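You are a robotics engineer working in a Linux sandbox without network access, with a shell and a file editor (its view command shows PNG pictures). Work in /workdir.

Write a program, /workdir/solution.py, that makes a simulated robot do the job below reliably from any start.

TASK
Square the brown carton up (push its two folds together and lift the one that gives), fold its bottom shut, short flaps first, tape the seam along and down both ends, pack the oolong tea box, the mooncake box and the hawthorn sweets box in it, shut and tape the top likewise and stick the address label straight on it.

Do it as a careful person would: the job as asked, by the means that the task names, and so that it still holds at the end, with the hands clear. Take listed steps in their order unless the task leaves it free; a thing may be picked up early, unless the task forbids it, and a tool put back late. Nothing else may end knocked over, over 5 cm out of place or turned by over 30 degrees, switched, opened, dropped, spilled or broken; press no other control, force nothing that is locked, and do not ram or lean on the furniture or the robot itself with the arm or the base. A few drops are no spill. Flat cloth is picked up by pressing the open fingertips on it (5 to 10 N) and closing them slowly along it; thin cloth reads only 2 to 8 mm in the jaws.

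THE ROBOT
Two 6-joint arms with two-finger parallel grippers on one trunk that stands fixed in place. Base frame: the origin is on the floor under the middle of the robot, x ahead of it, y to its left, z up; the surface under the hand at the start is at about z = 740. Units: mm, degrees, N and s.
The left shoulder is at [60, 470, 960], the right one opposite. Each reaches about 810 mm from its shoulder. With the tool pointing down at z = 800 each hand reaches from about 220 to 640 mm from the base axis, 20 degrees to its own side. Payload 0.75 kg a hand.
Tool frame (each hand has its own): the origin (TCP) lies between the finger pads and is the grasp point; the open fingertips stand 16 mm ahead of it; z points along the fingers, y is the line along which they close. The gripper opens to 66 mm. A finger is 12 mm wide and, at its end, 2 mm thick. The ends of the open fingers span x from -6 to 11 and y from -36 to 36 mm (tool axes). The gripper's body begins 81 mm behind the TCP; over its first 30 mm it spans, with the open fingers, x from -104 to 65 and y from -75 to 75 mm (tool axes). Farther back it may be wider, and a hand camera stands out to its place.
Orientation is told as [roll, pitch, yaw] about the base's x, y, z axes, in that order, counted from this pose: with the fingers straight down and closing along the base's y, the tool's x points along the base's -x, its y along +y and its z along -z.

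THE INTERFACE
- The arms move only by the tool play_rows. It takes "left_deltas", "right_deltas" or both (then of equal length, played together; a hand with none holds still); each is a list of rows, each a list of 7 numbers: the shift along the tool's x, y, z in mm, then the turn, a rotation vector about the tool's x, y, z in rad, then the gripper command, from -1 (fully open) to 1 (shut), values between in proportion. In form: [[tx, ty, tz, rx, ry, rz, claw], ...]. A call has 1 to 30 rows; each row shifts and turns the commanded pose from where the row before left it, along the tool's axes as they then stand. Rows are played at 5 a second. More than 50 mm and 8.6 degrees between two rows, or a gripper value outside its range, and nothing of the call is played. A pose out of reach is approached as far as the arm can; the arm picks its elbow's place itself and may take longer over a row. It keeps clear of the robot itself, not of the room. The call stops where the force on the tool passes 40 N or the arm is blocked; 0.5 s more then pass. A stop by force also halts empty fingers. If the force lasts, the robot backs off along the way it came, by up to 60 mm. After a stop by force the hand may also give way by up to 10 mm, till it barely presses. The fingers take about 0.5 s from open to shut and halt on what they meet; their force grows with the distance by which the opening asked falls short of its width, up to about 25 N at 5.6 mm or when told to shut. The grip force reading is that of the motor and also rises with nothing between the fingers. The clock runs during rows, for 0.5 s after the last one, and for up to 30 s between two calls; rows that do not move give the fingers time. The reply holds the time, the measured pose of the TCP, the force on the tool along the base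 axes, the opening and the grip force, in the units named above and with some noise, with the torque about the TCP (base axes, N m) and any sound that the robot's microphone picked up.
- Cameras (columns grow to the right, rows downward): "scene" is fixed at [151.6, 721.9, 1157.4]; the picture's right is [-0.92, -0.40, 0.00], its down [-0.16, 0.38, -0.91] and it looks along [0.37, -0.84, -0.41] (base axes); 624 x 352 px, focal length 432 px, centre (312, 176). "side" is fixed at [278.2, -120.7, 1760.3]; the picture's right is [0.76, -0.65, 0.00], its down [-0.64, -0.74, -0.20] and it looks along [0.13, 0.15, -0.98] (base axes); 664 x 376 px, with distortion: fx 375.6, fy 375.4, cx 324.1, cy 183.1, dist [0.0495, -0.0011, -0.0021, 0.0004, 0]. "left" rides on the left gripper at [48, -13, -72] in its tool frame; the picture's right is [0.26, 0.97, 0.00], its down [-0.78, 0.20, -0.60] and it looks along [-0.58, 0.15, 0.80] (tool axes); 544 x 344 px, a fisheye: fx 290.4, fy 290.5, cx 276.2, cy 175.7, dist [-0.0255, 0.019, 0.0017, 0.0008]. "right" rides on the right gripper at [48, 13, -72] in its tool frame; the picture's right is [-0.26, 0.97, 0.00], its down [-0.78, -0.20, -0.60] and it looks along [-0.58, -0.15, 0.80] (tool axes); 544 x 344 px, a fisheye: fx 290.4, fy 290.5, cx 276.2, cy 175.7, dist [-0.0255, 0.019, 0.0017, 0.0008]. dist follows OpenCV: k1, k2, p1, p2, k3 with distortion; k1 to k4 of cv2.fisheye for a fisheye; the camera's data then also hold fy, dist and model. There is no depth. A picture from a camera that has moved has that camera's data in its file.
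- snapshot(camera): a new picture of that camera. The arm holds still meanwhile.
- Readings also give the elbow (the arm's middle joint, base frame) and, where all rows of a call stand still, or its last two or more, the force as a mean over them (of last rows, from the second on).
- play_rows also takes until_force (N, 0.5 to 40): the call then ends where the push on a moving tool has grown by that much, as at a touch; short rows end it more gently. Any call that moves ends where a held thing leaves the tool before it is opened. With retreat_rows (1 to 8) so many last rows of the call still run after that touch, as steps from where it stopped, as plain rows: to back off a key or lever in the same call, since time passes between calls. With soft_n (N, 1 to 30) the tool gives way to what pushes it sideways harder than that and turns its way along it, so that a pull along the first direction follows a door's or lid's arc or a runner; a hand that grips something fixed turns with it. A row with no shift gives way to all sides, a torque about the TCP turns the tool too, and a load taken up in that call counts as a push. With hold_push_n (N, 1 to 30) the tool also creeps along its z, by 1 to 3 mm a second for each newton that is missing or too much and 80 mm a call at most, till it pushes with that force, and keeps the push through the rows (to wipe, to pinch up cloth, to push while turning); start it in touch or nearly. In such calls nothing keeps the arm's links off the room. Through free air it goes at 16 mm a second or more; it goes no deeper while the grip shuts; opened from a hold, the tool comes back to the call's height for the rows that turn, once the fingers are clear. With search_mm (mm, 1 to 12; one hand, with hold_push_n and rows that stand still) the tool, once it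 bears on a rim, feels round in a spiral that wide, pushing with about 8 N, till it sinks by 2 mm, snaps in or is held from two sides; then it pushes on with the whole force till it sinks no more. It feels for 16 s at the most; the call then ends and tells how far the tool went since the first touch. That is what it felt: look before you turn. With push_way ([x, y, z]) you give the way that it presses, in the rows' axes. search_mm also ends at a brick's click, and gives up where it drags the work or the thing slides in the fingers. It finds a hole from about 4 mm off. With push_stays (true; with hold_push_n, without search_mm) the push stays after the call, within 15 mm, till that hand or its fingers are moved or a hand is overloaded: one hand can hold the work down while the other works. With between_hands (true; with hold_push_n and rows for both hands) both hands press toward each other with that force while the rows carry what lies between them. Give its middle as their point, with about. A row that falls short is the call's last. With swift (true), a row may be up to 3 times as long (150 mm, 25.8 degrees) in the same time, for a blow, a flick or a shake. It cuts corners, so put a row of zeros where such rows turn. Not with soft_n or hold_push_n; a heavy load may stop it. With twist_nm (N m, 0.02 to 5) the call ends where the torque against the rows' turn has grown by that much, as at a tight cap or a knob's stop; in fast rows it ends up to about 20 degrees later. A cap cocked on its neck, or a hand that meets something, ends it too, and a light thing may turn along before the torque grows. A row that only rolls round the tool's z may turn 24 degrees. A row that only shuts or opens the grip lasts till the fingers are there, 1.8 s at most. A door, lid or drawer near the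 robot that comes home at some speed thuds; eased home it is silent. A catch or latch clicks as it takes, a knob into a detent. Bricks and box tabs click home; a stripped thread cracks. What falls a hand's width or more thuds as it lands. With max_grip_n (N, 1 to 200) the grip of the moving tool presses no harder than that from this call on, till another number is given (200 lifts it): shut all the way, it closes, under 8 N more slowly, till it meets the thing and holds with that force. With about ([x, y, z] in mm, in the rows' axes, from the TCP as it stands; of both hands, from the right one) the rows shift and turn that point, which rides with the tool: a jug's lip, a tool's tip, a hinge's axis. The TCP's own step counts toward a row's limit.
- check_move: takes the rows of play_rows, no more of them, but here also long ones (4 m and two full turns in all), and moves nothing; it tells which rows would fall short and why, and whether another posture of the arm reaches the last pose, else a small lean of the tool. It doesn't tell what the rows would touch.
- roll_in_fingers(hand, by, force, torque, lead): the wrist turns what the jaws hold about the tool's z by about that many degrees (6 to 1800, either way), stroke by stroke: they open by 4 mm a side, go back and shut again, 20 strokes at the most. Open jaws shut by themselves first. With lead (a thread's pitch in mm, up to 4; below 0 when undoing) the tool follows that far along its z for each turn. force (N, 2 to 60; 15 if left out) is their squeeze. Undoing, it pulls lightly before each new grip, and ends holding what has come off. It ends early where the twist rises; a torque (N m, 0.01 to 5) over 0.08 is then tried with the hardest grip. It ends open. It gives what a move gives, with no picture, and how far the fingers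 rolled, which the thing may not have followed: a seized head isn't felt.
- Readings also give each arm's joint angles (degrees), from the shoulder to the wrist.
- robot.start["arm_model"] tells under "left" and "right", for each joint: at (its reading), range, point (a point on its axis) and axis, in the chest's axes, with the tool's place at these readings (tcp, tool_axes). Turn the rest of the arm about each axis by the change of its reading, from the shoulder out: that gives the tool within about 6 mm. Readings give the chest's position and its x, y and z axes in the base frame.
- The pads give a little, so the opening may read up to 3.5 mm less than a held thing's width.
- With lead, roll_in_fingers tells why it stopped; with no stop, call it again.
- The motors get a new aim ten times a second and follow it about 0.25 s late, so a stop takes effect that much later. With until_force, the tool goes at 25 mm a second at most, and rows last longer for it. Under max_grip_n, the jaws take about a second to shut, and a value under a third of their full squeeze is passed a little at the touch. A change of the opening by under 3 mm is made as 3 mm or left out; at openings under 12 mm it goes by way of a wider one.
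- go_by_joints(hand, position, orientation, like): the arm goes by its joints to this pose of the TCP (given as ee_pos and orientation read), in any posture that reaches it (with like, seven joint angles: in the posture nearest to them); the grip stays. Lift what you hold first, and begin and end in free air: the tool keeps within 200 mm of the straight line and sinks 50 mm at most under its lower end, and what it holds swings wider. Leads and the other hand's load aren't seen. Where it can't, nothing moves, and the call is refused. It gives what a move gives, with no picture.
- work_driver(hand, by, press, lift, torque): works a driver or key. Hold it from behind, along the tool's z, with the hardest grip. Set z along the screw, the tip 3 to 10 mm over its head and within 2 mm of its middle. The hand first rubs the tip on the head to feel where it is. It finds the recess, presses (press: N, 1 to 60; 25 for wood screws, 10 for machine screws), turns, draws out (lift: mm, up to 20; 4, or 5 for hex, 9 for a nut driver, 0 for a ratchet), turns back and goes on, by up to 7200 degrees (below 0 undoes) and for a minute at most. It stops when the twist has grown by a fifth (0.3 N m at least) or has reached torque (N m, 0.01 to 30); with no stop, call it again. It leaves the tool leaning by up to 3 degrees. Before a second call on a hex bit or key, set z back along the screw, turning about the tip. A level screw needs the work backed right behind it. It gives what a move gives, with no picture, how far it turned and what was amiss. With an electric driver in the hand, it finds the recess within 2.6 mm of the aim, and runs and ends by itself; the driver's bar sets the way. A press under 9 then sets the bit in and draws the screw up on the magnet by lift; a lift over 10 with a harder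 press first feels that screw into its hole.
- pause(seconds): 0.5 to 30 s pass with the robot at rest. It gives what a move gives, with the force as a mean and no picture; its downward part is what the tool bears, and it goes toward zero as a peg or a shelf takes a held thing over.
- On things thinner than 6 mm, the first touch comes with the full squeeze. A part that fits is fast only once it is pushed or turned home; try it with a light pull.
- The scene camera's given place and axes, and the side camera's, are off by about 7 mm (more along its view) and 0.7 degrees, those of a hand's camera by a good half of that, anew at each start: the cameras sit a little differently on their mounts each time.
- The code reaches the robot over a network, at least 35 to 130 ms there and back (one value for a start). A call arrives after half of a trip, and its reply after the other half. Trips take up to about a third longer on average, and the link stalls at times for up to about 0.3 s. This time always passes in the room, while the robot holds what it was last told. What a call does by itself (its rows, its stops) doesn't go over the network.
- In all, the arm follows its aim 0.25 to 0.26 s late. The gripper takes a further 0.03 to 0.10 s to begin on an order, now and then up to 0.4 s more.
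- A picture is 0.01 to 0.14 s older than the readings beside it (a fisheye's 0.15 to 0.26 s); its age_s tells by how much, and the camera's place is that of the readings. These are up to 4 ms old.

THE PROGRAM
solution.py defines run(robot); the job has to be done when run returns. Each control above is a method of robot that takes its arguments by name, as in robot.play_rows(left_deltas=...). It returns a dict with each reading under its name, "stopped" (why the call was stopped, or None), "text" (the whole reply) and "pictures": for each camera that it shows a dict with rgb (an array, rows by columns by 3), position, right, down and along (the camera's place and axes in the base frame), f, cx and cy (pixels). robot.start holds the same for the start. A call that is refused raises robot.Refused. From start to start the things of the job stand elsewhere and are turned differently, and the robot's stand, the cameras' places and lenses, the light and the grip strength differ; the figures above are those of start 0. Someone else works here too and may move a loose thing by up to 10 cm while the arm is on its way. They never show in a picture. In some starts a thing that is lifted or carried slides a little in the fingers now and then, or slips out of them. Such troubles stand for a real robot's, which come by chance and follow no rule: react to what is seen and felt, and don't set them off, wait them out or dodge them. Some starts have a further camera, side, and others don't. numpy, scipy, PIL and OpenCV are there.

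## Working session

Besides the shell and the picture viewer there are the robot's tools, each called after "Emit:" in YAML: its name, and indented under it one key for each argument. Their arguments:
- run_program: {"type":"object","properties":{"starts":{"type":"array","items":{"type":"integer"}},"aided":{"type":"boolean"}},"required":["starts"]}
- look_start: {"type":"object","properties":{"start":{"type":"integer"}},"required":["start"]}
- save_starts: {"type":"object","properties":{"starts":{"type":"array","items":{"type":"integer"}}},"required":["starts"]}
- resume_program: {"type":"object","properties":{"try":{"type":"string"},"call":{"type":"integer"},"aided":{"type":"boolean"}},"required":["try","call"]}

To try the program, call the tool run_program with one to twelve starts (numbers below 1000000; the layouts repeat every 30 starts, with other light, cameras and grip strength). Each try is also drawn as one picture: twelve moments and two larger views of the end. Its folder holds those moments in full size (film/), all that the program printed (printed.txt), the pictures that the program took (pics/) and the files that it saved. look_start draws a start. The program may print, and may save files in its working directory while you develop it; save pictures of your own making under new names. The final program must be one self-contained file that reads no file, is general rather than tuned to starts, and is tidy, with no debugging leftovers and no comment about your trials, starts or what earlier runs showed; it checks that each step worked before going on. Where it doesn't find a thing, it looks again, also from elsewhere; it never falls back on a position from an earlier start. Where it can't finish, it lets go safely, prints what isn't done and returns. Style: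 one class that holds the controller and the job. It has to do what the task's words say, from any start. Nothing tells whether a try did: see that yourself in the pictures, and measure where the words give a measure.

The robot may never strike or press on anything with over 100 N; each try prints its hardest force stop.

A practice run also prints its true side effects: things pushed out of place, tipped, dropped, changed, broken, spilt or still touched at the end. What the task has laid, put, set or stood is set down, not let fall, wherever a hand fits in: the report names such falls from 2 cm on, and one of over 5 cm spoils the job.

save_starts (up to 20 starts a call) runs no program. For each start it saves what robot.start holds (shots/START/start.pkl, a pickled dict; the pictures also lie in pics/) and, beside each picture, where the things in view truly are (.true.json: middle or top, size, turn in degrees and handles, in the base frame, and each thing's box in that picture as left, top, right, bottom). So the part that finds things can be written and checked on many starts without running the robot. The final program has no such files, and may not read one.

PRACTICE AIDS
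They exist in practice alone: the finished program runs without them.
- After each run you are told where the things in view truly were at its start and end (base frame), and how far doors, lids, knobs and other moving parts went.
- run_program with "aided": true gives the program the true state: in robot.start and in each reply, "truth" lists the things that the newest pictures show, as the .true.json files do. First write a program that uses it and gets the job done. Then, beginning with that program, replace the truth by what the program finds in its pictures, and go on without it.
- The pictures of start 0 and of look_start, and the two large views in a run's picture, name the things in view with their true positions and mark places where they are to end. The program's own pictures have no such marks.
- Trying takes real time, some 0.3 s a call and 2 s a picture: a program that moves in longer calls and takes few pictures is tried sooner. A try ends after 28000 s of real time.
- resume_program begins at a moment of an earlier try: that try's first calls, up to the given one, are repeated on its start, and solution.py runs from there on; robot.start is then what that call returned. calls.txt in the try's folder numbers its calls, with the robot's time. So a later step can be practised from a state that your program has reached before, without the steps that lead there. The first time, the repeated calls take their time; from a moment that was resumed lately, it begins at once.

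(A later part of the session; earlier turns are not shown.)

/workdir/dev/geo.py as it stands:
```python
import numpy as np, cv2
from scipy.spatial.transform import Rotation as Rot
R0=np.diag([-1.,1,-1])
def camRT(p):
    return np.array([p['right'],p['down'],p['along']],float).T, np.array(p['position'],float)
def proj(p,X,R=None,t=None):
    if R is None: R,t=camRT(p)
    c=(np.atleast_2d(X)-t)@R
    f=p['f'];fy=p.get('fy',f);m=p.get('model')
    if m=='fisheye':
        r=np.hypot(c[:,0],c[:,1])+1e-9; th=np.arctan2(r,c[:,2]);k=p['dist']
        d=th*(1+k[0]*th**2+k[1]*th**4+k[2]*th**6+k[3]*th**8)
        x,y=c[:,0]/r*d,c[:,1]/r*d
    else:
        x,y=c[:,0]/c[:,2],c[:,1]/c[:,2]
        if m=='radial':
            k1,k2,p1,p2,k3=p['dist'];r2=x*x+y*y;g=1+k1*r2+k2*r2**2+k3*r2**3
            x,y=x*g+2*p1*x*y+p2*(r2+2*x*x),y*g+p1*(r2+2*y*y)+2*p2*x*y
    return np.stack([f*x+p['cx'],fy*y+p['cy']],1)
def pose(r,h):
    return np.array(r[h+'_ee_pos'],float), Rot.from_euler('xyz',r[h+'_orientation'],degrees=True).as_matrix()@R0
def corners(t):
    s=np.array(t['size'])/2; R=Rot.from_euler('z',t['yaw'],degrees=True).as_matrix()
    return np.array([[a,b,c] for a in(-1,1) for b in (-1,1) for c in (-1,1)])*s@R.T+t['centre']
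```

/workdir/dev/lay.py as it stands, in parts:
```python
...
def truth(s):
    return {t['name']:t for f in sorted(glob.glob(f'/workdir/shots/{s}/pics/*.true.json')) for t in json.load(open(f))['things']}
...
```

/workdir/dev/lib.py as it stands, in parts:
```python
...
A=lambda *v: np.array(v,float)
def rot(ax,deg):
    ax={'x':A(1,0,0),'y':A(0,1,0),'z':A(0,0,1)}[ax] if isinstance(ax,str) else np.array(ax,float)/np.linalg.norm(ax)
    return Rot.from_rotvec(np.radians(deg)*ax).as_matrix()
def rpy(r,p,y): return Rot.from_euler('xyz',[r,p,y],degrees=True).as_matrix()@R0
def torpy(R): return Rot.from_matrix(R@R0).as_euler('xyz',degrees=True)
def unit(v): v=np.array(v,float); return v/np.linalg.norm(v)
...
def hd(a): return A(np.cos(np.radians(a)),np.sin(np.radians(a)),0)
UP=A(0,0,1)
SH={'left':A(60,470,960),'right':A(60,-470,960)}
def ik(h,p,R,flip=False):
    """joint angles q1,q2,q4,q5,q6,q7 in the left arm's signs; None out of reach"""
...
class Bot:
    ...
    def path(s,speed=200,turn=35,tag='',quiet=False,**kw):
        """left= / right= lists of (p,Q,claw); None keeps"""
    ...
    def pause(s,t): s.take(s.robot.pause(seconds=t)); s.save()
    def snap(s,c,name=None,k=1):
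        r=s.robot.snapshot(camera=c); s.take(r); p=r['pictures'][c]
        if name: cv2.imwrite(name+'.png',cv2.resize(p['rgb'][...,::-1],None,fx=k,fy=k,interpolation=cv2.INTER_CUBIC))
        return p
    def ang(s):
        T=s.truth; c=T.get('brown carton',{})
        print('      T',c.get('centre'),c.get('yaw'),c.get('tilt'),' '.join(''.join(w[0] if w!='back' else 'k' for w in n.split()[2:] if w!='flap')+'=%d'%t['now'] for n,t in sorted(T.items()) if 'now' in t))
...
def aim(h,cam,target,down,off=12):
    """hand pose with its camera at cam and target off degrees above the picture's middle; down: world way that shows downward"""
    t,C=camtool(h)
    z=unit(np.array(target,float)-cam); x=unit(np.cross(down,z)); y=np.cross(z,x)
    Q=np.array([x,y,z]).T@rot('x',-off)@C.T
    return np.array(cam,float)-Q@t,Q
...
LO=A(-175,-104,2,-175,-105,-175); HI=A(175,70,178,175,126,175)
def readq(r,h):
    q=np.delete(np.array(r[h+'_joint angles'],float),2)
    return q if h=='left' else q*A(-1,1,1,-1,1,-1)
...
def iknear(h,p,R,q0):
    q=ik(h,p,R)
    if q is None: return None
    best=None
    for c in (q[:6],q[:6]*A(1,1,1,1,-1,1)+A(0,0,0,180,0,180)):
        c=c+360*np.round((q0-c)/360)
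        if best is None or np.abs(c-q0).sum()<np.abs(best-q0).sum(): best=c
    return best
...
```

Emit:
resume_program:
  try: "026_start7"
  call: 12
  aided: true

```text
start 7: the program ran to its end; ended at 38 s after 4 calls; force stops 0; side effects: none; picture: runs/027_start7/film.png
truly, at the start (base frame, mm): brown carton middle [420.0, 109.0, 742.0], turned -88.0 degrees; oolong tea box middle [336.0, -268.0, 760.0], turned 60.0 degrees; brown carton inside top [375.0, 107.0, 813.0], turned -88.0 degrees; mooncake box middle [459.0, -354.0, 758.0], turned 76.0 degrees; hawthorn sweets box middle [320.0, -436.0, 756.0], turned -87.0 degrees; address label middle [651.0, -282.0, 815.0], turned -79.0 degrees; brown carton left bottom flap middle [336.0, 135.0, 748.0], turned to 0.0 degrees (shut 90.0, open 0.0); brown carton front bottom flap middle [334.0, 105.0, 742.0], turned to 0.0 degrees (shut 90.0, open 0.0); brown carton left wall middle [419.0, 139.0, 748.0], turned to 2.0 degrees (shut 90.0, open 0.0); brown carton back bottom flap middle [339.0, -35.0, 751.0], turned to 0.0 degrees (shut 90.0, open 0.0); brown carton back wall middle [426.0, -31.0, 751.0], turned to 178.0 degrees (shut 90.0, open 0.0); brown carton right bottom flap middle [345.0, -65.0, 744.0], turned to -0.0 degrees (shut 90.0, open 0.0); brown carton left top flap middle [501.0, 142.0, 748.0], turned to 0.0 degrees (shut 90.0, open 0.0); brown carton front top flap middle [506.0, 112.0, 742.0], turned to 0.0 degrees (shut 90.0, open 0.0); brown carton right wall middle [427.0, -62.0, 744.0], turned to 2.0 degrees (shut 90.0, open 0.0); brown carton back top flap middle [512.0, -28.0, 751.0], turned to 0.0 degrees (shut 90.0, open 0.0)
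truly, at the end (base frame, mm): brown carton middle [412.0, 126.0, 742.0], turned -90.0 degrees; oolong tea box middle [336.0, -268.0, 760.0], turned 60.0 degrees; brown carton inside top [368.0, 126.0, 813.0], turned -90.0 degrees; mooncake box middle [459.0, -354.0, 758.0], turned 76.0 degrees; hawthorn sweets box middle [320.0, -436.0, 756.0], turned -87.0 degrees; address label middle [651.0, -282.0, 815.0], turned -79.0 degrees; brown carton right wall middle [412.0, 4.0, 810.0], turned to 73.2 degrees (shut 90.0, open 0.0); brown carton right bottom flap middle [330.0, 4.0, 810.0], turned to -0.0 degrees (shut 90.0, open 0.0); brown carton right top flap middle [495.0, 4.0, 810.0], turned to -0.0 degrees (shut 90.0, open 0.0); brown carton back wall middle [412.0, 85.0, 880.0], turned to 106.8 degrees (shut 90.0, open 0.0); brown carton back bottom flap middle [326.0, 85.0, 880.0], turned to 0.0 degrees (shut 90.0, open 0.0); brown carton back top flap middle [499.0, 85.0, 880.0], turned to 0.0 degrees (shut 90.0, open 0.0); brown carton left wall middle [413.0, 207.0, 811.0], turned to 73.2 degrees (shut 90.0, open 0.0); red tape gun middle [436.0, 356.0, 769.0], turned 12.0 degrees; brown carton left top flap middle [495.0, 207.0, 811.0], turned to 0.0 degrees (shut 90.0, open 0.0); brown carton left bottom flap middle [330.0, 207.0, 811.0], turned to 0.0 degrees (shut 90.0, open 0.0)
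truly, parts that move: brown carton left bottom flap turns from 90 (shut) to 0 (open) degrees: 0 at the start, 0 to 0 on the way, 0 at the end; brown carton front bottom flap turns from 90 (shut) to 0 (open) degrees: 0 at the start, 0 to 0 on the way, 0 at the end; brown carton left wall turns from 90 (shut) to 0 (open) degrees: 2 at the start, 2 to 129.8 on the way, 73.2 at the end; brown carton back bottom flap turns from 90 (shut) to 0 (open) degrees: 0 at the start, 0 to 0 on the way, 0 at the end; brown carton back wall turns from 90 (shut) to 0 (open) degrees: 178 at the start, 50.2 to 178 on the way, 106.8 at the end; brown carton right bottom flap turns from 90 (shut) to 0 (open) degrees: -0 at the start, -0 to -0 on the way, -0 at the end; brown carton left top flap turns from 90 (shut) to 0 (open) degrees: 0 at the start, 0 to 0 on the way, 0 at the end; brown carton front top flap turns from 90 (shut) to 0 (open) degrees: 0 at the start, 0 to 0 on the way, 0 at the end
#13   r 415 59 849 | 1 -28 90 | lag -1 -2 -13 | F 7 6 0 | w 20.2
      T [414.0, 98.0, 742.0] -91.0 0 kb=0 kt=0 kw=50 fb=0 ft=0 lb=0 lt=0 lw=129 rb=0 rt=0 rw=129
#14   r 414 -62 918 | 1 -36 90 | lag -2 1 -8 | F 5 4 -1 | w 20.2
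      T [412.0, 126.0, 742.0] -90.0 0 kb=0 kt=0 kw=106 fb=0 ft=0 lb=0 lt=0 lw=73 rb=0 rt=0 rw=73
      T [412.0, 126.0, 742.0] -90.0 0 kb=0 kt=0 kw=106 fb=0 ft=0 lb=0 lt=0 lw=73 rb=0 rt=0 rw=73
      T [412.0, 126.0, 742.0] -90.0 0 kb=0 kt=0 kw=106 fb=0 ft=0 lb=0 lt=0 lw=73 rb=0 rt=0 rw=73
```

```bash
cd /workdir
cat > solution.py <<'E'
import sys; sys.path.insert(0,'/workdir/dev')
from lib import *
def run(robot):
    b=Bot(robot); E=A(-6,0,16); ex=A(0,-1,0); H=A(416,-2,743)
    def R(th,pre,sh,t=36):
        rad=ex*np.cos(np.radians(th))+UP*np.sin(np.radians(th)); Q=rpy(0,-t,90)
        return (H+ex*sh+rad*(146-pre)-Q@E,Q)
    b.path(right=[R(125,10,-4),R(135,6,10)],speed=60); b.ang()
    b.path(right=[R(145,3,30)],speed=60); b.ang()
    b.path(right=[R(160,0,55)],speed=60); b.ang(); b.snap('scene','s160',1.5)
    b.path(right=[R(t,0,55) for t in (145,130,115)],speed=80); b.ang()
    b.path(right=[R(t,0,55) for t in (105,95)]+[R(88,-15,55),R(80,-50,55)],speed=80); b.ang()
    b.pause(3); b.ang()
E
python3 dev/dry.py 7 12| tail -3
```

```text
dry ok
```

Emit:
resume_program:
  try: "026_start7"
  call: 12
  aided: true

```text
start 7: the program ran to its end; ended at 32 s after 7 calls; force stops 0; side effects: none; picture: runs/028_start7/film.png
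truly, at the start (base frame, mm): brown carton middle [420.0, 109.0, 742.0], turned -88.0 degrees; oolong tea box middle [336.0, -268.0, 760.0], turned 60.0 degrees; brown carton inside top [375.0, 107.0, 813.0], turned -88.0 degrees; mooncake box middle [459.0, -354.0, 758.0], turned 76.0 degrees; hawthorn sweets box middle [320.0, -436.0, 756.0], turned -87.0 degrees; address label middle [651.0, -282.0, 815.0], turned -79.0 degrees; brown carton left bottom flap middle [336.0, 135.0, 748.0], turned to 0.0 degrees (shut 90.0, open 0.0); brown carton front bottom flap middle [334.0, 105.0, 742.0], turned to 0.0 degrees (shut 90.0, open 0.0); brown carton left wall middle [419.0, 139.0, 748.0], turned to 2.0 degrees (shut 90.0, open 0.0); brown carton back bottom flap middle [339.0, -35.0, 751.0], turned to 0.0 degrees (shut 90.0, open 0.0); brown carton back wall middle [426.0, -31.0, 751.0], turned to 178.0 degrees (shut 90.0, open 0.0); brown carton right bottom flap middle [345.0, -65.0, 744.0], turned to -0.0 degrees (shut 90.0, open 0.0); brown carton left top flap middle [501.0, 142.0, 748.0], turned to 0.0 degrees (shut 90.0, open 0.0); brown carton front top flap middle [506.0, 112.0, 742.0], turned to 0.0 degrees (shut 90.0, open 0.0); brown carton right wall middle [427.0, -62.0, 744.0], turned to 2.0 degrees (shut 90.0, open 0.0); brown carton back top flap middle [512.0, -28.0, 751.0], turned to 0.0 degrees (shut 90.0, open 0.0)
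truly, at the end (base frame, mm): brown carton middle [416.0, 120.0, 742.0], turned -90.0 degrees; oolong tea box middle [336.0, -268.0, 760.0], turned 60.0 degrees; mooncake box middle [459.0, -354.0, 758.0], turned 76.0 degrees; hawthorn sweets box middle [320.0, -436.0, 756.0], turned -87.0 degrees; address label middle [651.0, -282.0, 815.0], turned -79.0 degrees; brown carton left wall middle [415.0, 216.0, 814.0], turned to 85.1 degrees (shut 90.0, open 0.0); brown carton right wall middle [416.0, 12.0, 813.0], turned to 85.1 degrees (shut 90.0, open 0.0); red tape gun middle [436.0, 356.0, 769.0], turned 12.0 degrees; brown carton left bottom flap middle [333.0, 216.0, 814.0], turned to -0.0 degrees (shut 90.0, open 0.0); brown carton left top flap middle [498.0, 217.0, 814.0], turned to -0.0 degrees (shut 90.0, open 0.0); brown carton right bottom flap middle [334.0, 12.0, 813.0], turned to -0.0 degrees (shut 90.0, open 0.0); brown carton right top flap middle [499.0, 13.0, 813.0], turned to -0.0 degrees (shut 90.0, open 0.0); brown carton back wall middle [416.0, 108.0, 885.0], turned to 94.9 degrees (shut 90.0, open 0.0); brown carton back bottom flap middle [329.0, 108.0, 885.0], turned to 0.0 degrees (shut 90.0, open 0.0); brown carton back top flap middle [502.0, 109.0, 885.0], turned to 0.0 degrees (shut 90.0, open 0.0); brown carton front bottom flap middle [329.0, 120.0, 742.0], turned to 0.0 degrees (shut 90.0, open 0.0)
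truly, parts that move: brown carton left bottom flap turns from 90 (shut) to 0 (open) degrees: 0 at the start, 0 to 0 on the way, -0 at the end; brown carton front bottom flap turns from 90 (shut) to 0 (open) degrees: 0 at the start, 0 to 0 on the way, 0 at the end; brown carton left wall turns from 90 (shut) to 0 (open) degrees: 2 at the start, 2 to 135 on the way, 85.1 at the end; brown carton back bottom flap turns from 90 (shut) to 0 (open) degrees: 0 at the start, 0 to 0 on the way, 0 at the end; brown carton back wall turns from 90 (shut) to 0 (open) degrees: 178 at the start, 45 to 178 on the way, 94.9 at the end; brown carton right bottom flap turns from 90 (shut) to 0 (open) degrees: -0 at the start, -0 to -0 on the way, -0 at the end; brown carton left top flap turns from 90 (shut) to 0 (open) degrees: 0 at the start, 0 to 0 on the way, -0 at the end; brown carton front top flap turns from 90 (shut) to 0 (open) degrees: 0 at the start, 0 to 0 on the way, 0 at the end
#13   r 415 68 848 | 1 -34 90 | lag -1 -5 -3 | F -1 -3 -1 | w 20.2
      T [414.0, 102.0, 742.0] -90.0 0 kb=0 kt=0 kw=47 fb=0 ft=0 lb=0 lt=0 lw=132 rb=0 rt=0 rw=132
#14   r 416 71 846 | -0 -36 90 | lag 0 -0 11 | F 3 2 3 | w 20.2
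      T [415.0, 106.0, 742.0] -90.0 0 kb=0 kt=0 kw=47 fb=0 ft=0 lb=0 lt=0 lw=132 rb=0 rt=0 rw=132
#15   r 418 73 839 | -2 -38 91 | lag 2 7 36 | F 1 -1 18 | w 20.2
      T [416.0, 109.0, 742.0] -90.0 0 kb=0 kt=0 kw=45 fb=0 ft=0 lb=0 lt=0 lw=135 rb=0 rt=0 rw=135
#17   r 416 -9 875 | 1 -34 89 | lag -0 0 -10 | F 4 5 -2 | w 20.2
      T [416.0, 120.0, 742.0] -90.0 0 kb=0 kt=0 kw=94 fb=0 ft=0 lb=0 lt=0 lw=85 rb=0 rt=0 rw=85
#18   r 415 -104 942 | 1 -35 89 | lag -1 2 -3 | F 5 3 -1 | w 20.2
      T [416.0, 120.0, 742.0] -90.0 0 kb=0 kt=0 kw=94 fb=0 ft=0 lb=0 lt=0 lw=85 rb=0 rt=0 rw=85
      T [416.0, 120.0, 742.0] -90.0 0 kb=0 kt=0 kw=94 fb=0 ft=0 lb=0 lt=0 lw=85 rb=0 rt=0 rw=85
```

```bash
cd /workdir; cat > solution.py <<'E'
import sys; sys.path.insert(0,'/workdir/dev')
from lib import *
def run(robot):
    b=Bot(robot); E=A(-6,0,16); ex=A(0,-1,0); H=A(416,-2,743)
    def R(th,pre,sh,t=36):
        rad=ex*np.cos(np.radians(th))+UP*np.sin(np.radians(th)); Q=rpy(0,-t,90)
        return (H+ex*sh+rad*(146-pre)-Q@E,Q)
    b.pause(12); b.ang()
    b.path(right=[R(t,0,30) for t in (135,125,115,105,95)]+[R(88,-15,30),R(80,-50,30)],speed=60); b.ang()
    b.pause(3); b.ang(); b.snap('scene','sq',1.5)
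E
python3 dev/dry.py 7 15| tail -3
```

```text
dry ok
```

Emit:
resume_program:
  try: "028_start7"
  call: 15
  aided: true

```text
start 7: the program ran to its end; ended at 45 s after 4 calls; force stops 0; side effects: none; picture: runs/029_start7/film.png
truly, at the start (base frame, mm): brown carton middle [420.0, 109.0, 742.0], turned -88.0 degrees; oolong tea box middle [336.0, -268.0, 760.0], turned 60.0 degrees; brown carton inside top [375.0, 107.0, 813.0], turned -88.0 degrees; mooncake box middle [459.0, -354.0, 758.0], turned 76.0 degrees; hawthorn sweets box middle [320.0, -436.0, 756.0], turned -87.0 degrees; address label middle [651.0, -282.0, 815.0], turned -79.0 degrees; brown carton left bottom flap middle [336.0, 135.0, 748.0], turned to 0.0 degrees (shut 90.0, open 0.0); brown carton front bottom flap middle [334.0, 105.0, 742.0], turned to 0.0 degrees (shut 90.0, open 0.0); brown carton left wall middle [419.0, 139.0, 748.0], turned to 2.0 degrees (shut 90.0, open 0.0); brown carton back bottom flap middle [339.0, -35.0, 751.0], turned to 0.0 degrees (shut 90.0, open 0.0); brown carton back wall middle [426.0, -31.0, 751.0], turned to 178.0 degrees (shut 90.0, open 0.0); brown carton right bottom flap middle [345.0, -65.0, 744.0], turned to -0.0 degrees (shut 90.0, open 0.0); brown carton left top flap middle [501.0, 142.0, 748.0], turned to 0.0 degrees (shut 90.0, open 0.0); brown carton front top flap middle [506.0, 112.0, 742.0], turned to 0.0 degrees (shut 90.0, open 0.0); brown carton right wall middle [427.0, -62.0, 744.0], turned to 2.0 degrees (shut 90.0, open 0.0); brown carton back top flap middle [512.0, -28.0, 751.0], turned to 0.0 degrees (shut 90.0, open 0.0)
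truly, at the end (base frame, mm): brown carton middle [416.0, 129.0, 742.0], turned -90.0 degrees; oolong tea box middle [336.0, -268.0, 760.0], turned 60.0 degrees; mooncake box middle [459.0, -354.0, 758.0], turned 76.0 degrees; hawthorn sweets box middle [320.0, -436.0, 756.0], turned -87.0 degrees; address label middle [651.0, -282.0, 815.0], turned -79.0 degrees; brown carton left wall middle [415.0, 234.0, 814.0], turned to 92.1 degrees (shut 90.0, open 0.0); brown carton right wall middle [416.0, 30.0, 814.0], turned to 92.1 degrees (shut 90.0, open 0.0); brown carton left bottom flap middle [333.0, 233.0, 814.0], turned to -0.0 degrees (shut 90.0, open 0.0); brown carton left top flap middle [498.0, 234.0, 814.0], turned to -0.0 degrees (shut 90.0, open 0.0); brown carton right bottom flap middle [334.0, 30.0, 814.0], turned to 0.0 degrees (shut 90.0, open 0.0); red tape gun middle [436.0, 356.0, 769.0], turned 12.0 degrees; brown carton right top flap middle [499.0, 31.0, 814.0], turned to 0.0 degrees (shut 90.0, open 0.0); brown carton back wall middle [416.0, 135.0, 885.0], turned to 87.9 degrees (shut 90.0, open 0.0); brown carton back bottom flap middle [329.0, 134.0, 885.0], turned to 0.0 degrees (shut 90.0, open 0.0); brown carton back top flap middle [502.0, 135.0, 885.0], turned to 0.0 degrees (shut 90.0, open 0.0); brown carton front bottom flap middle [329.0, 129.0, 742.0], turned to 0.0 degrees (shut 90.0, open 0.0)
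truly, parts that move: brown carton left bottom flap turns from 90 (shut) to 0 (open) degrees: 0 at the start, 0 to 0 on the way, -0 at the end; brown carton front bottom flap turns from 90 (shut) to 0 (open) degrees: 0 at the start, 0 to 0 on the way, 0 at the end; brown carton left wall turns from 90 (shut) to 0 (open) degrees: 2 at the start, 2 to 135 on the way, 92.1 at the end; brown carton back bottom flap turns from 90 (shut) to 0 (open) degrees: 0 at the start, 0 to 0 on the way, 0 at the end; brown carton back wall turns from 90 (shut) to 0 (open) degrees: 178 at the start, 45 to 178 on the way, 87.9 at the end; brown carton right bottom flap turns from 90 (shut) to 0 (open) degrees: -0 at the start, -0 to -0 on the way, 0 at the end; brown carton left top flap turns from 90 (shut) to 0 (open) degrees: 0 at the start, 0 to 0 on the way, -0 at the end; brown carton front top flap turns from 90 (shut) to 0 (open) degrees: 0 at the start, 0 to 0 on the way, 0 at the end
      T [416.0, 109.0, 742.0] -90.0 0 kb=0 kt=0 kw=45 fb=0 ft=0 lb=0 lt=0 lw=135 rb=0 rt=0 rw=135
#17   r 415 -79 940 | 1 -35 89 | lag -1 2 -5 | F 5 4 -1 | w 20.2
      T [416.0, 129.0, 742.0] -90.0 0 kb=0 kt=0 kw=87 fb=0 ft=0 lb=0 lt=0 lw=92 rb=0 rt=0 rw=92
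      T [416.0, 129.0, 742.0] -90.0 0 kb=0 kt=0 kw=87 fb=0 ft=0 lb=0 lt=0 lw=92 rb=0 rt=0 rw=92
```

```bash
cd /workdir
cat > solution.py <<'E'
import sys; sys.path.insert(0,'/workdir/dev')
from lib import *
def run(robot):
    b=Bot(robot); C=A(416,131,813); g=35
    def hand(h,c,a,gap):
        s=1 if h=='left' else -1; R=rot('y',a)
        u=R@rot('y',-45)@A(0,0,-1); z=A(0,-s,0)*np.cos(np.radians(g))+u*np.sin(np.radians(g))
        x=unit(u-z*(z@u)); Q=np.array([x,np.cross(z,x),z]).T
        return (c+R@A(0,s*(103+gap),22)-Q@A(6,0,16)*0-Q@A(-6,0,16),Q,-1.)
    both=lambda L:{h:[hand(h,*w) for w in L] for h in SH}
    b.path(**both([(C+UP*90,0,50),(C,0,25)]))
    b.path(**both([(C,0,0)]),speed=50)
    T=A(400,50,861)
    b.path(**both([(C,0,0)]*6),hold_push_n=6,between_hands=True); b.ang()
    b.path(**both([(C+UP*40,0,0),(C+UP*90,30,0),(T+UP*50,60,0),(T+UP*25,90,0)]),hold_push_n=6,between_hands=True,speed=100); b.ang()
    b.snap('scene','t1',1.5)
    b.path(**both([(T-UP*4,90,0)]),speed=40); b.ang()
    b.path(**both([(T,90,40)]),speed=80); b.ang()
    b.snap('scene','t2',1.5)
E
python3 dev/dry.py 7 18| tail -3
```

```text
REACH left row 6 limit [   1.7    4.3  135.3   89.8   51.2 -178.7] from [   5.6    5.6  113.4   38.2   62.8 -101. ]
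```

```bash
cd /workdir; cat >> dev/lib.py <<'E'
def span(h,P,tag=''):
    """joint ranges along the poses, for both wrist branches"""
    D=[]
    for a,b in zip(P,P[1:]):
        rv=Rot.from_matrix(a[1].T@b[1]).as_rotvec()
        D+=[(a[0]+(b[0]-a[0])*t,a[1]@Rot.from_rotvec(rv*t).as_matrix()) for t in np.arange(0,1,.1)]
    D.append(P[-1]); q=ik(h,*D[0][:2])
    if q is None: print(tag,h,'start out of reach'); return
    for q in (q[:6],q[:6]*A(1,1,1,1,-1,1)+A(0,0,0,180,0,180)):
        q=(q+180)%360-180; L=[]
        for w in D:
            q=iknear(h,w[0],w[1],q)
            if q is None: print(tag,h,'out of reach',w[0]); return
            L.append(q)
        L=np.array(L); m=np.minimum(L-LO,HI-L).min()
        print(tag,h[0],'margin %4.0f'%m,' '.join('%4.0f..%-4.0f'%(a,b) for a,b in zip(L[0],L[-1])),'| min|q6| %.0f'%np.abs(L[:,4]).min())
E
cat > /tmp/t.py <<'E'
import sys; sys.path.insert(0,'/workdir/dev')
from lib import *
def hand(h,c,a,gap,g,sg,a0=-45):
    s=1 if h=='left' else -1; R=rot('y',a)
    u=R@rot('y',a0)@A(0,0,-1); z=A(0,-s,0)*np.cos(np.radians(g))+u*np.sin(np.radians(g))
    x=sg*unit(u-z*(z@u)); Q=np.array([x,np.cross(z,x),z]).T
    return (c+R@A(0,s*(103+gap),22)-Q@A(0,0,16),Q)
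for cy in (130,40):
  C=A(416,cy,813);T=A(400,40,861)
  for sg in (1,-1):
    for h in SH: span(h,[hand(h,*w,35,sg) for w in [(C,0,0),(C+UP*90,30,0),(T+UP*50,60,0),(T,90,0)]],f'{cy} {sg}')
E
python3 /tmp/t.py
```

```text
130 1 l margin   25   13..18     25..42    137..88    -60..-113  -55..-80   -33..101  | min|q6| 49
130 1 l margin -106   13..18     25..42    137..88    120..67     55..80    147..281  | min|q6| 49
130 1 r margin   23  -50..-27    38..47    104..78     26..110   -30..-76    34..-108 | min|q6| 22
130 1 r margin -113  -50..-27    38..47    104..78   -154..-70    30..76   -146..-288 | min|q6| 22
130 -1 l margin -106   13..18     25..42    137..88    -60..-113  -55..-80   147..281  | min|q6| 49
130 -1 l margin   28   13..18     25..42    137..88    120..67     55..80    -33..101  | min|q6| 49
130 -1 r margin -113  -50..-27    38..47    104..78     26..110   -30..-76  -146..-288 | min|q6| 22
130 -1 r margin   21  -50..-27    38..47    104..78   -154..-70    30..76     34..-108 | min|q6| 22
40 1 l margin   25   29..18     27..42    130..88    -44..-113  -48..-80   -34..101  | min|q6| 39
40 1 l margin -106   29..18     27..42    130..88    136..67     48..80    146..281  | min|q6| 39
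40 1 r margin   23  -41..-27    31..47    119..78     34..110   -40..-76    34..-108 | min|q6| 31
40 1 r margin -113  -41..-27    31..47    119..78   -146..-70    40..76   -146..-288 | min|q6| 31
40 -1 l margin -106   29..18     27..42    130..88    -44..-113  -48..-80   146..281  | min|q6| 39
40 -1 l margin   28   29..18     27..42    130..88    136..67     48..80    -34..101  | min|q6| 39
40 -1 r margin -113  -41..-27    31..47    119..78     34..110   -40..-76  -146..-288 | min|q6| 31
40 -1 r margin   23  -41..-27    31..47    119..78   -146..-70    40..76     34..-108 | min|q6| 31
```

```bash
cd /workdir; cat >> dev/lib.py <<'E'
def fk(h,q):
    a=np.radians(90-q[1]-11.31); pit=q[2]+q[1]-90; Z=rot('z',-q[0]); F=Z@rot('y',pit)
    w=SH[h]+305.94*Z@A(np.cos(a),0,np.sin(a))+300*F[:,0]
    M=F@rot('x',-q[3])@rot('y',q[4])@rot('x',-q[5]); Q=np.array([-M[:,2],M[:,1],M[:,0]]).T
    return w+200*Q[:,2],Q
def normal(h,p,Q):
    q=ik(h,p,Q)[:6]
    if q[4]<0: q=q*A(1,1,1,1,-1,1)+A(0,0,0,180,0,180)
    return (q+180)%360-180
def swing(b,**kw):
    """joint-space move on the normal branch"""
    W={}; goal={h:kw.pop(h) for h in SH if h in kw}
    for h,w in goal.items():
        q0=iknear(h,*b.cmd[h],readq(b.r,h)); q1=normal(h,*w[:2]); W[h]=(q0,q1,w[2] if len(w)>2 else None)
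    n=int(max(np.abs(q1-q0).max() for q0,q1,c in W.values())/7)+2
    return b.path(**{h:[(*fk(h,q0+(q1-q0)*(i+1)/n),c) for i in range(n)] for h,(q0,q1,c) in W.items()},speed=240,turn=42,**kw)
E
cat > solution.py <<'E'
import sys; sys.path.insert(0,'/workdir/dev')
from lib import *
def run(robot):
    b=Bot(robot); C=A(416,131,813); g=45
    def hand(h,c,a,gap):
        s=1 if h=='left' else -1; R=rot('y',a)
        u=R@rot('y',-45)@A(0,0,-1); z=A(0,-s,0)*np.cos(np.radians(g))+u*np.sin(np.radians(g))
        x=-unit(u-z*(z@u)); Q=np.array([x,np.cross(z,x),z]).T
        return (c+R@A(0,s*(103+gap),22)-Q@A(6,0,16),Q,-1.)
    both=lambda L:{h:[hand(h,*w) for w in L] for h in SH}
    swing(b,**{h:hand(h,C+UP*110,0,60) for h in SH})
    b.path(**both([(C,0,25)]),quiet=True)
    b.path(**both([(C,0,0)]),speed=50)
    T=A(400,50,861)
    b.path(**both([(C,0,0)]*6),hold_push_n=6,between_hands=True); b.ang()
    b.path(**both([(C+UP*40,0,0),(C+UP*90,30,0),(T+UP*50,60,0),(T+UP*25,90,0)]),hold_push_n=6,between_hands=True,speed=100); b.ang()
    b.snap('scene','t1',1.5)
    b.path(**both([(T-UP*4,90,0)]),speed=40); b.ang()
    b.path(**both([(T,90,40)]),speed=80); b.ang()
    b.snap('scene','t2',1.5)
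E
python3 - <<'E'
import sys; sys.path.insert(0,'/workdir/dev')
from lib import *
p,Q=A(400,100,850),rpy(20,-30,50); print(fk('left',normal('left',p,Q))[0],torpy(fk('left',normal('left',p,Q))[1]))
E
python3 dev/dry.py 7 18| tail -3
```

```text
[400. 100. 850.] [ 20. -30.  50.]
REACH right row 1 limit [ -53.    35.5  104.3 -175.5   19.9   51.4] from [ -51.5   34.   107.7 -172.5   21.8   49.4]
```

```bash
cd /workdir; cat > /tmp/t.py <<'E'
import sys; sys.path.insert(0,'/workdir/dev')
from lib import *
def hand(h,c,a,gap,g,sg,a0=-45):
    s=1 if h=='left' else -1; R=rot('y',a)
    u=R@rot('y',a0)@A(0,0,-1); z=A(0,-s,0)*np.cos(np.radians(g))+u*np.sin(np.radians(g))
    x=sg*unit(u-z*(z@u)); Q=np.array([x,np.cross(z,x),z]).T
    return (c+R@A(0,s*(103+gap),22)-Q@A(0,0,16),Q)
for cy in (130,20):
  C=A(416,cy,813);T=A(400,20,861)
  for g,a0 in ((40,-30),(45,-30),(40,-20),(50,-30)):
    for h in SH: span(h,[hand(h,*w,g,-1,a0) for w in [(C,0,0),(C+UP*90,30,0),(T+UP*50,60,0),(T,90,0)]],f'{cy} {g} {a0}')
E
python3 /tmp/t.py | grep -v "margin *-"
```

```text
130 40 -30 l margin   19   14..21     20..51    133..75    106..66     44..91     -5..118  | min|q6| 43
130 40 -30 r margin    4  -49..-25    36..53     99..69     58..112   -18..-89   171..58   | min|q6| 18
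130 40 -30 r margin   17  -49..-25    36..53     99..69   -122..-68    18..89     -9..-122 | min|q6| 18
130 45 -30 l margin   17   17..21     17..53    134..69    107..62     37..95     -3..122  | min|q6| 37
130 45 -30 r margin   14  -51..-25    35..56     97..62   -112..-65    11..93    -20..-126 | min|q6| 11
130 45 -30 r margin   12  -51..-25    35..56     97..62     68..115   -11..-93   160..54   | min|q6| 11
130 40 -20 l margin   15   13..20     20..55    128..70     91..69     44..97     16..126  | min|q6| 44
130 40 -20 l margin    8   13..20     20..55    128..70    -89..-111  -44..-97  -164..-54  | min|q6| 44
130 40 -20 r margin   12  -47..-24    37..58     95..64    -93..-72    21..95    -45..-130 | min|q6| 21
130 40 -20 r margin   10  -47..-24    37..58     95..64     87..108   -21..-95   135..50   | min|q6| 21
130 50 -30 l margin   15   20..22     15..55    134..62    107..59     30..99     -0..125  | min|q6| 30
130 50 -30 r margin   11  -53..-26    35..59     95..55    -71..-61     5..98    -62..-130 | min|q6| 5
130 50 -30 r margin    7  -53..-26    35..59     95..55    109..119    -5..-98   118..50   | min|q6| 5
20 40 -30 l margin   19   32..21     24..51    123..75    120..66     33..91     -3..118  | min|q6| 32
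20 40 -30 r margin   17  -38..-25    27..53    118..69   -123..-68    29..89      2..-122 | min|q6| 29
20 45 -30 l margin   17   35..21     22..53    123..69    121..62     26..95     -1..122  | min|q6| 26
20 45 -30 r margin   14  -40..-25    25..56    117..62   -123..-65    22..93     -1..-126 | min|q6| 22
20 40 -20 l margin   15   30..20     25..55    119..70    101..69     34..97     21..126  | min|q6| 34
20 40 -20 l margin    8   30..20     25..55    119..70    -79..-111  -34..-97  -159..-54  | min|q6| 34
20 40 -20 r margin   12  -36..-24    27..58    114..64   -102..-72    30..95    -25..-130 | min|q6| 30
20 40 -20 r margin   10  -36..-24    27..58    114..64     78..108   -30..-95   155..50   | min|q6| 30
20 50 -30 l margin   15   37..22     21..55    122..62    120..59     19..99      2..125  | min|q6| 19
20 50 -30 r margin    1  -42..-26    24..59    116..55     60..119   -15..-98   174..50   | min|q6| 15
20 50 -30 r margin   11  -42..-26    24..59    116..55   -120..-61    15..98     -6..-130 | min|q6| 15
```

```bash
cd /workdir; sed -i "s/g=45/g=40/; s/rot('y',-45)/rot('y',-30)/" solution.py; python3 dev/dry.py 7 18| tail -3
```

```text
dry ok
```

Emit:
resume_program:
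  try: "029_start7"
  call: 18
  aided: true

```text
start 7: the program ran to its end; ended at 62 s after 9 calls; force stops 0; side effects: parcel back top is still touched; picture: runs/030_start7/film.png
truly, at the start (base frame, mm): brown carton middle [420.0, 109.0, 742.0], turned -88.0 degrees; oolong tea box middle [336.0, -268.0, 760.0], turned 60.0 degrees; brown carton inside top [375.0, 107.0, 813.0], turned -88.0 degrees; mooncake box middle [459.0, -354.0, 758.0], turned 76.0 degrees; hawthorn sweets box middle [320.0, -436.0, 756.0], turned -87.0 degrees; address label middle [651.0, -282.0, 815.0], turned -79.0 degrees; brown carton left bottom flap middle [336.0, 135.0, 748.0], turned to 0.0 degrees (shut 90.0, open 0.0); brown carton front bottom flap middle [334.0, 105.0, 742.0], turned to 0.0 degrees (shut 90.0, open 0.0); brown carton left wall middle [419.0, 139.0, 748.0], turned to 2.0 degrees (shut 90.0, open 0.0); brown carton back bottom flap middle [339.0, -35.0, 751.0], turned to 0.0 degrees (shut 90.0, open 0.0); brown carton back wall middle [426.0, -31.0, 751.0], turned to 178.0 degrees (shut 90.0, open 0.0); brown carton right bottom flap middle [345.0, -65.0, 744.0], turned to -0.0 degrees (shut 90.0, open 0.0); brown carton left top flap middle [501.0, 142.0, 748.0], turned to 0.0 degrees (shut 90.0, open 0.0); brown carton front top flap middle [506.0, 112.0, 742.0], turned to 0.0 degrees (shut 90.0, open 0.0); brown carton right wall middle [427.0, -62.0, 744.0], turned to 2.0 degrees (shut 90.0, open 0.0); brown carton back top flap middle [512.0, -28.0, 751.0], turned to 0.0 degrees (shut 90.0, open 0.0)
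truly, at the end (base frame, mm): brown carton middle [394.0, 216.0, 742.0], turned -82.0 degrees; oolong tea box middle [336.0, -268.0, 760.0], turned 60.0 degrees; brown carton inside top [350.0, 210.0, 813.0], turned -82.0 degrees; mooncake box middle [459.0, -354.0, 758.0], turned 76.0 degrees; hawthorn sweets box middle [320.0, -436.0, 756.0], turned -87.0 degrees; address label middle [651.0, -282.0, 815.0], turned -79.0 degrees; brown carton back wall middle [410.0, 94.0, 812.0], turned to 151.7 degrees (shut 90.0, open 0.0); brown carton back top flap middle [495.0, 105.0, 811.0], turned to 1.8 degrees (shut 90.0, open 0.0); brown carton left wall middle [389.0, 255.0, 779.0], turned to 28.3 degrees (shut 90.0, open 0.0); brown carton left top flap middle [470.0, 265.0, 778.0], turned to 1.3 degrees (shut 90.0, open 0.0); brown carton right wall middle [415.0, 55.0, 775.0], turned to 28.3 degrees (shut 90.0, open 0.0); brown carton back bottom flap middle [324.0, 83.0, 812.0], turned to 0.0 degrees (shut 90.0, open 0.0); brown carton right top flap middle [497.0, 66.0, 775.0], turned to -0.9 degrees (shut 90.0, open 0.0); brown carton right bottom flap middle [333.0, 44.0, 775.0], turned to 0.0 degrees (shut 90.0, open 0.0); brown carton left bottom flap middle [307.0, 244.0, 778.0], turned to 0.5 degrees (shut 90.0, open 0.0); brown carton front bottom flap middle [308.0, 205.0, 742.0], turned to 0.0 degrees (shut 90.0, open 0.0)
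truly, parts that move: brown carton left bottom flap turns from 90 (shut) to 0 (open) degrees: 0 at the start, 0 to 0.5 on the way, 0.5 at the end; brown carton front bottom flap turns from 90 (shut) to 0 (open) degrees: 0 at the start, 0 to 0 on the way, 0 at the end; brown carton left wall turns from 90 (shut) to 0 (open) degrees: 2 at the start, 2 to 135 on the way, 28.3 at the end; brown carton back bottom flap turns from 90 (shut) to 0 (open) degrees: 0 at the start, 0 to 0 on the way, 0 at the end; brown carton back wall turns from 90 (shut) to 0 (open) degrees: 178 at the start, 45 to 178 on the way, 151.7 at the end; brown carton right bottom flap turns from 90 (shut) to 0 (open) degrees: -0 at the start, -0 to -0 on the way, 0 at the end; brown carton left top flap turns from 90 (shut) to 0 (open) degrees: 0 at the start, 0 to 1.3 on the way, 1.3 at the end; brown carton front top flap turns from 90 (shut) to 0 (open) degrees: 0 at the start, 0 to 0 on the way, 0 at the end
#19   l 411 308 948 | -42 42 59 | lag -3 -2 -2 | F 4 1 -2 | w 65.9
#19   r 413 -47 945 | 41 41 -60 | lag -1 1 -5 | F 5 3 -2 | w 65.6
#21   l 412 252 845 | -42 42 60 | lag -1 2 5 | F -3 6 2 | w 65.9
#21   r 415 5 847 | 42 41 -60 | lag 1 -7 7 | F -4 -9 1 | w 65.6
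#22   l 413 252 845 | -42 42 60 | lag -0 2 5 | F -3 8 2 | w 65.9
#22   r 416 5 845 | 42 40 -60 | lag 2 -7 5 | F -3 -10 2 | w 65.6
      T [416.0, 129.0, 742.0] -89.0 0 kb=0 kt=0 kw=88 fb=0 ft=0 lb=0 lt=0 lw=91 rb=0 rt=0 rw=91
#23   l 426 124 902 | 70 24 136 | lag -0 -46 13 | F -4 1 2 | w 65.9
#23   r 424 -28 896 | -69 22 -136 | lag -3 42 7 | F -7 -4 1 | w 65.6
      T [402.0, 204.0, 742.0] -87.0 0 kb=0 kt=4 kw=126 fb=0 ft=0 lb=0 lt=0 lw=53 rb=0 rt=0 rw=53
#25   l 424 125 870 | 70 23 136 | lag -3 -44 10 | F -4 1 3 | w 65.9
#25   r 424 -28 868 | -69 22 -135 | lag -3 41 8 | F -7 -5 2 | w 65.6
      T [396.0, 211.0, 742.0] -83.0 0 kb=0 kt=3 kw=145 fb=0 ft=0 lb=0 lt=0 lw=34 rb=0 rt=0 rw=34
#26   l 424 162 857 | 71 22 136 | lag -3 -47 -7 | F 5 -2 -2 | w 65.9
#26   r 423 -68 854 | -70 21 -136 | lag -4 41 -10 | F 5 4 -3 | w 65.6
      T [394.0, 216.0, 742.0] -82.0 0 kb=0 kt=1 kw=151 fb=0 ft=0 lb=0 lt=1 lw=28 rb=0 rt=0 rw=28
```

View /workdir/runs/030_start7/film.png

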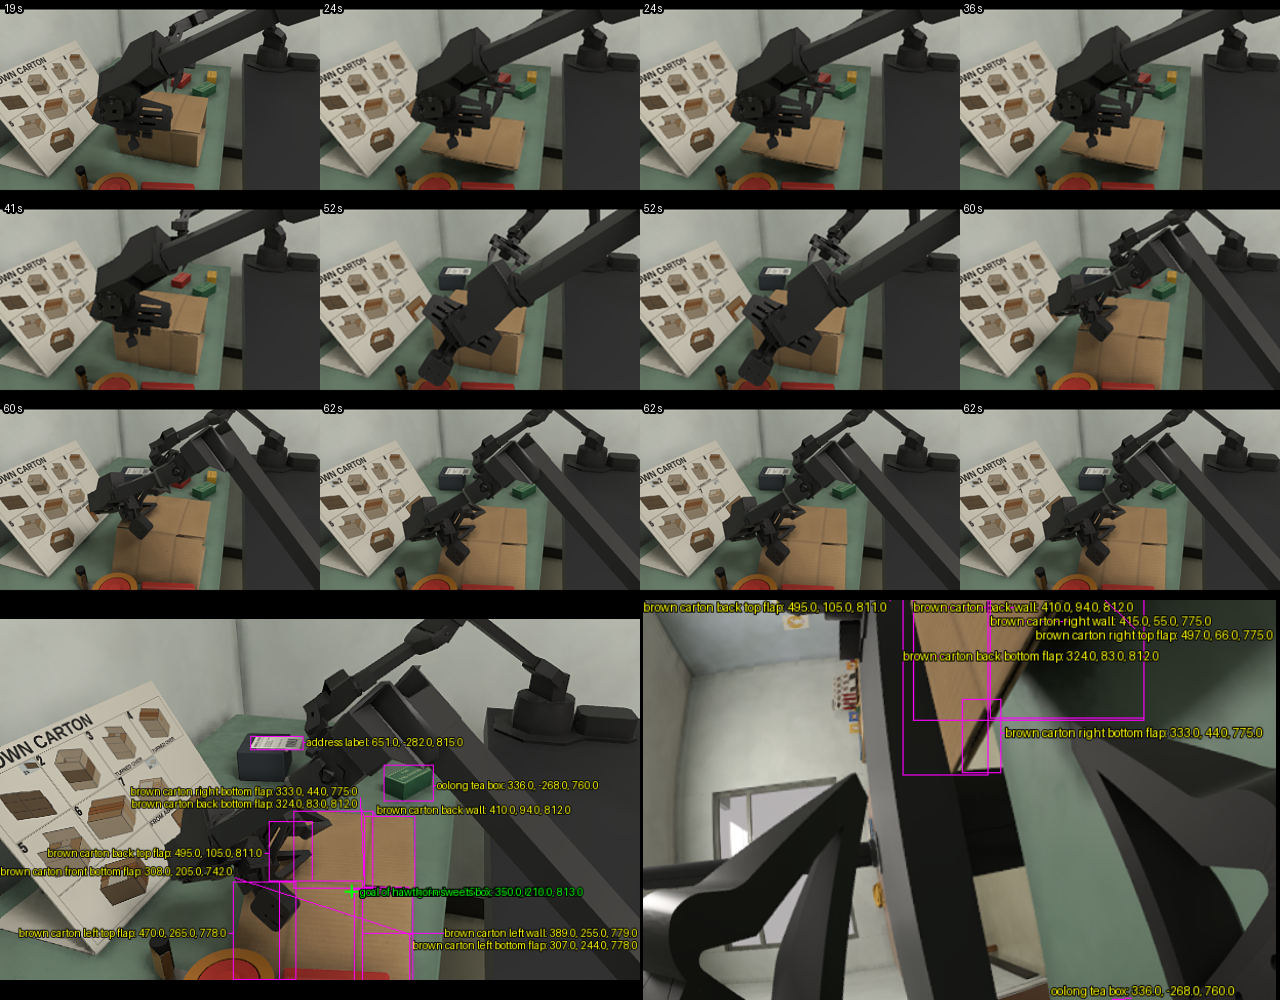

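```bash
cd /workdir; python3 - <<'E'
s=open('solution.py').read()
s=s[:s.index("    swing(b")]+'''    T=A(400,50,861)
    for w in [(C+UP*30,0,-2),(C+UP*60,10,-2),(C+UP*90,30,-2),(T+UP*50,60,-2),(T+UP*25,90,-2)]:
        b.path(**both([w]),speed=100); b.ang()
        if b.truth['brown carton']['centre'][2]<745: return
    b.snap('scene','t1',1.5)
    b.path(**both([(T-UP*4,90,-2)]),speed=40); b.ang()
    b.path(**both([(T,90,40)]),speed=80); b.ang()
    b.snap('scene','t2',1.5)
'''
open('solution.py','w').write(s)
E
```

```text
(no output)
```

Emit:
resume_program:
  try: "030_start7"
  call: 21
  aided: true

```text
start 7: the program ran to its end; ended at 55 s after 1 calls; force stops 0; side effects: parcel right is still touched; parcel left is still touched; picture: runs/031_start7/film.png
truly, at the start (base frame, mm): brown carton middle [420.0, 109.0, 742.0], turned -88.0 degrees; oolong tea box middle [336.0, -268.0, 760.0], turned 60.0 degrees; brown carton inside top [375.0, 107.0, 813.0], turned -88.0 degrees; mooncake box middle [459.0, -354.0, 758.0], turned 76.0 degrees; hawthorn sweets box middle [320.0, -436.0, 756.0], turned -87.0 degrees; address label middle [651.0, -282.0, 815.0], turned -79.0 degrees; brown carton left bottom flap middle [336.0, 135.0, 748.0], turned to 0.0 degrees (shut 90.0, open 0.0); brown carton front bottom flap middle [334.0, 105.0, 742.0], turned to 0.0 degrees (shut 90.0, open 0.0); brown carton left wall middle [419.0, 139.0, 748.0], turned to 2.0 degrees (shut 90.0, open 0.0); brown carton back bottom flap middle [339.0, -35.0, 751.0], turned to 0.0 degrees (shut 90.0, open 0.0); brown carton back wall middle [426.0, -31.0, 751.0], turned to 178.0 degrees (shut 90.0, open 0.0); brown carton right bottom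 flap middle [345.0, -65.0, 744.0], turned to -0.0 degrees (shut 90.0, open 0.0); brown carton left top flap middle [501.0, 142.0, 748.0], turned to 0.0 degrees (shut 90.0, open 0.0); brown carton front top flap middle [506.0, 112.0, 742.0], turned to 0.0 degrees (shut 90.0, open 0.0); brown carton right wall middle [427.0, -62.0, 744.0], turned to 2.0 degrees (shut 90.0, open 0.0); brown carton back top flap middle [512.0, -28.0, 751.0], turned to 0.0 degrees (shut 90.0, open 0.0)
truly, at the end (base frame, mm): brown carton middle [415.0, 132.0, 742.0], turned -88.0 degrees; oolong tea box middle [336.0, -268.0, 760.0], turned 60.0 degrees; mooncake box middle [459.0, -354.0, 758.0], turned 76.0 degrees; hawthorn sweets box middle [320.0, -436.0, 756.0], turned -87.0 degrees; address label middle [651.0, -282.0, 815.0], turned -79.0 degrees; brown carton right wall middle [419.0, 29.0, 814.0], turned to 89.4 degrees (shut 90.0, open 0.0); brown carton left wall middle [410.0, 233.0, 814.0], turned to 89.4 degrees (shut 90.0, open 0.0); brown carton right bottom flap middle [337.0, 26.0, 813.0], turned to 0.0 degrees (shut 90.0, open 0.0); brown carton left top flap middle [493.0, 236.0, 814.0], turned to -0.0 degrees (shut 90.0, open 0.0); brown carton right top flap middle [501.0, 33.0, 813.0], turned to 0.0 degrees (shut 90.0, open 0.0); brown carton left bottom flap middle [328.0, 229.0, 814.0], turned to -0.0 degrees (shut 90.0, open 0.0); brown carton back wall middle [415.0, 130.0, 885.0], turned to 90.6 degrees (shut 90.0, open 0.0); brown carton back top flap middle [501.0, 134.0, 885.0], turned to 0.0 degrees (shut 90.0, open 0.0); brown carton back bottom flap middle [328.0, 127.0, 885.0], turned to 0.0 degrees (shut 90.0, open 0.0); red tape gun middle [436.0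, 356.0, 769.0], turned 12.0 degrees; brown carton front bottom flap middle [328.0, 128.0, 742.0], turned to 0.0 degrees (shut 90.0, open 0.0)
truly, parts that move: brown carton left bottom flap turns from 90 (shut) to 0 (open) degrees: 0 at the start, 0 to 0 on the way, -0 at the end; brown carton front bottom flap turns from 90 (shut) to 0 (open) degrees: 0 at the start, 0 to 0 on the way, 0 at the end; brown carton left wall turns from 90 (shut) to 0 (open) degrees: 2 at the start, 2 to 92.1 on the way, 89.4 at the end; brown carton back bottom flap turns from 90 (shut) to 0 (open) degrees: 0 at the start, 0 to 0 on the way, 0 at the end; brown carton back wall turns from 90 (shut) to 0 (open) degrees: 178 at the start, 87.9 to 178 on the way, 90.6 at the end; brown carton right bottom flap turns from 90 (shut) to 0 (open) degrees: -0 at the start, -0 to -0 on the way, 0 at the end; brown carton left top flap turns from 90 (shut) to 0 (open) degrees: 0 at the start, 0 to 0 on the way, -0 at the end; brown carton front top flap turns from 90 (shut) to 0 (open) degrees: 0 at the start, 0 to 0 on the way, 0 at the end
#22   l 410 251 864 | -40 42 61 | lag -4 3 -6 | F -1 5 -3 | w 65.9
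#22   r 413 4 851 | 38 40 -62 | lag -0 -10 -19 | F 0 -6 -2 | w 65.6
      T [415.0, 132.0, 742.0] -88.0 0 kb=0 kt=0 kw=90 fb=0 ft=0 lb=0 lt=0 lw=89 rb=0 rt=0 rw=89
```

```bash
cd /workdir; cat > solution.py <<'E'
import sys; sys.path.insert(0,'/workdir/dev')
from lib import *
box=lambda a,b,c:[[x,y,z] for x in a for y in b for z in c]
BODY=np.array(box((-22,22),(-75,75),(-81,-112))+box((45,65),(-25,25),(-82,-103))+box((-65,-120),(-30,30),(-110,-150))+box((-35,35),(-35,35),(-150,-235))+box((0,),(-36,36),(16,)),float)
def run(robot):
    b=Bot(robot); b.show=lambda *a:None; b.save=lambda:None
    t=b.truth['brown carton back wall']; ey=-A(*t['axis']); ey[2]=0; ex=np.cross(ey,UP); C=A(*t['centre'])-70*ex; C[2]=745
    rng=np.random.default_rng(int(C[0]))
    def free(h,p,Q):
        X=p+BODY@Q.T; s=1 if h=='left' else -1
        return X[:,2].min()>835 and np.maximum(X[:,0]-210,X[:,2]-870).min()>0 and (np.minimum(X[:,0]-570,1050-X[:,2])<0).all() and (s*(X[:,1]-20)).min()>15
    def pick(h):
        s=1 if h=='left' else -1; q0=iknear(h,*b.cmd[h],readq(b.r,h))
        for i in range(20000):
            cam=A(rng.uniform(230,600),20+s*rng.uniform(60,400),rng.uniform(930,1180))
            if not 260<np.linalg.norm(cam-C)<520: continue
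            p,Q=aim(h,cam,C,hd(rng.uniform(-130,130))-UP*rng.uniform(0,.5),off=rng.uniform(12,18))
            if ik(h,p,Q) is None: continue
            q=normal(h,p,Q)
            if np.minimum(q-LO,HI-q).min()<8 or q[4]<15: continue
            if all(free(h,*fk(h,q0+(q-q0)*u)) for u in np.linspace(.15,1,10)): return p,Q
        return b.cmd[h]
    D=[]
    for i in range(32):
        swing(b,**{h:pick(h) for h in SH})
        if b.r['stopped']: break
        b.pause(.5)
        D.append(dict(cmd=dict(b.cmd),r={k:v for k,v in b.r.items() if k not in('pictures','truth')},pics={h:b.snap(h) for h in SH}))
    pickle.dump(dict(D=D,truth=b.truth,start=robot.start),open('data.pkl','wb'))
    print(len(D))
E
time python3 dev/dry.py 7 | tail -3; python3 dev/dry.py 13 | tail -3;python3 dev/dry.py 22 | tail -3
```

```text
32
dry ok
32
dry ok
32
dry ok
real	0m1.102s
user	0m1.110s
sys	0m0.066s
```

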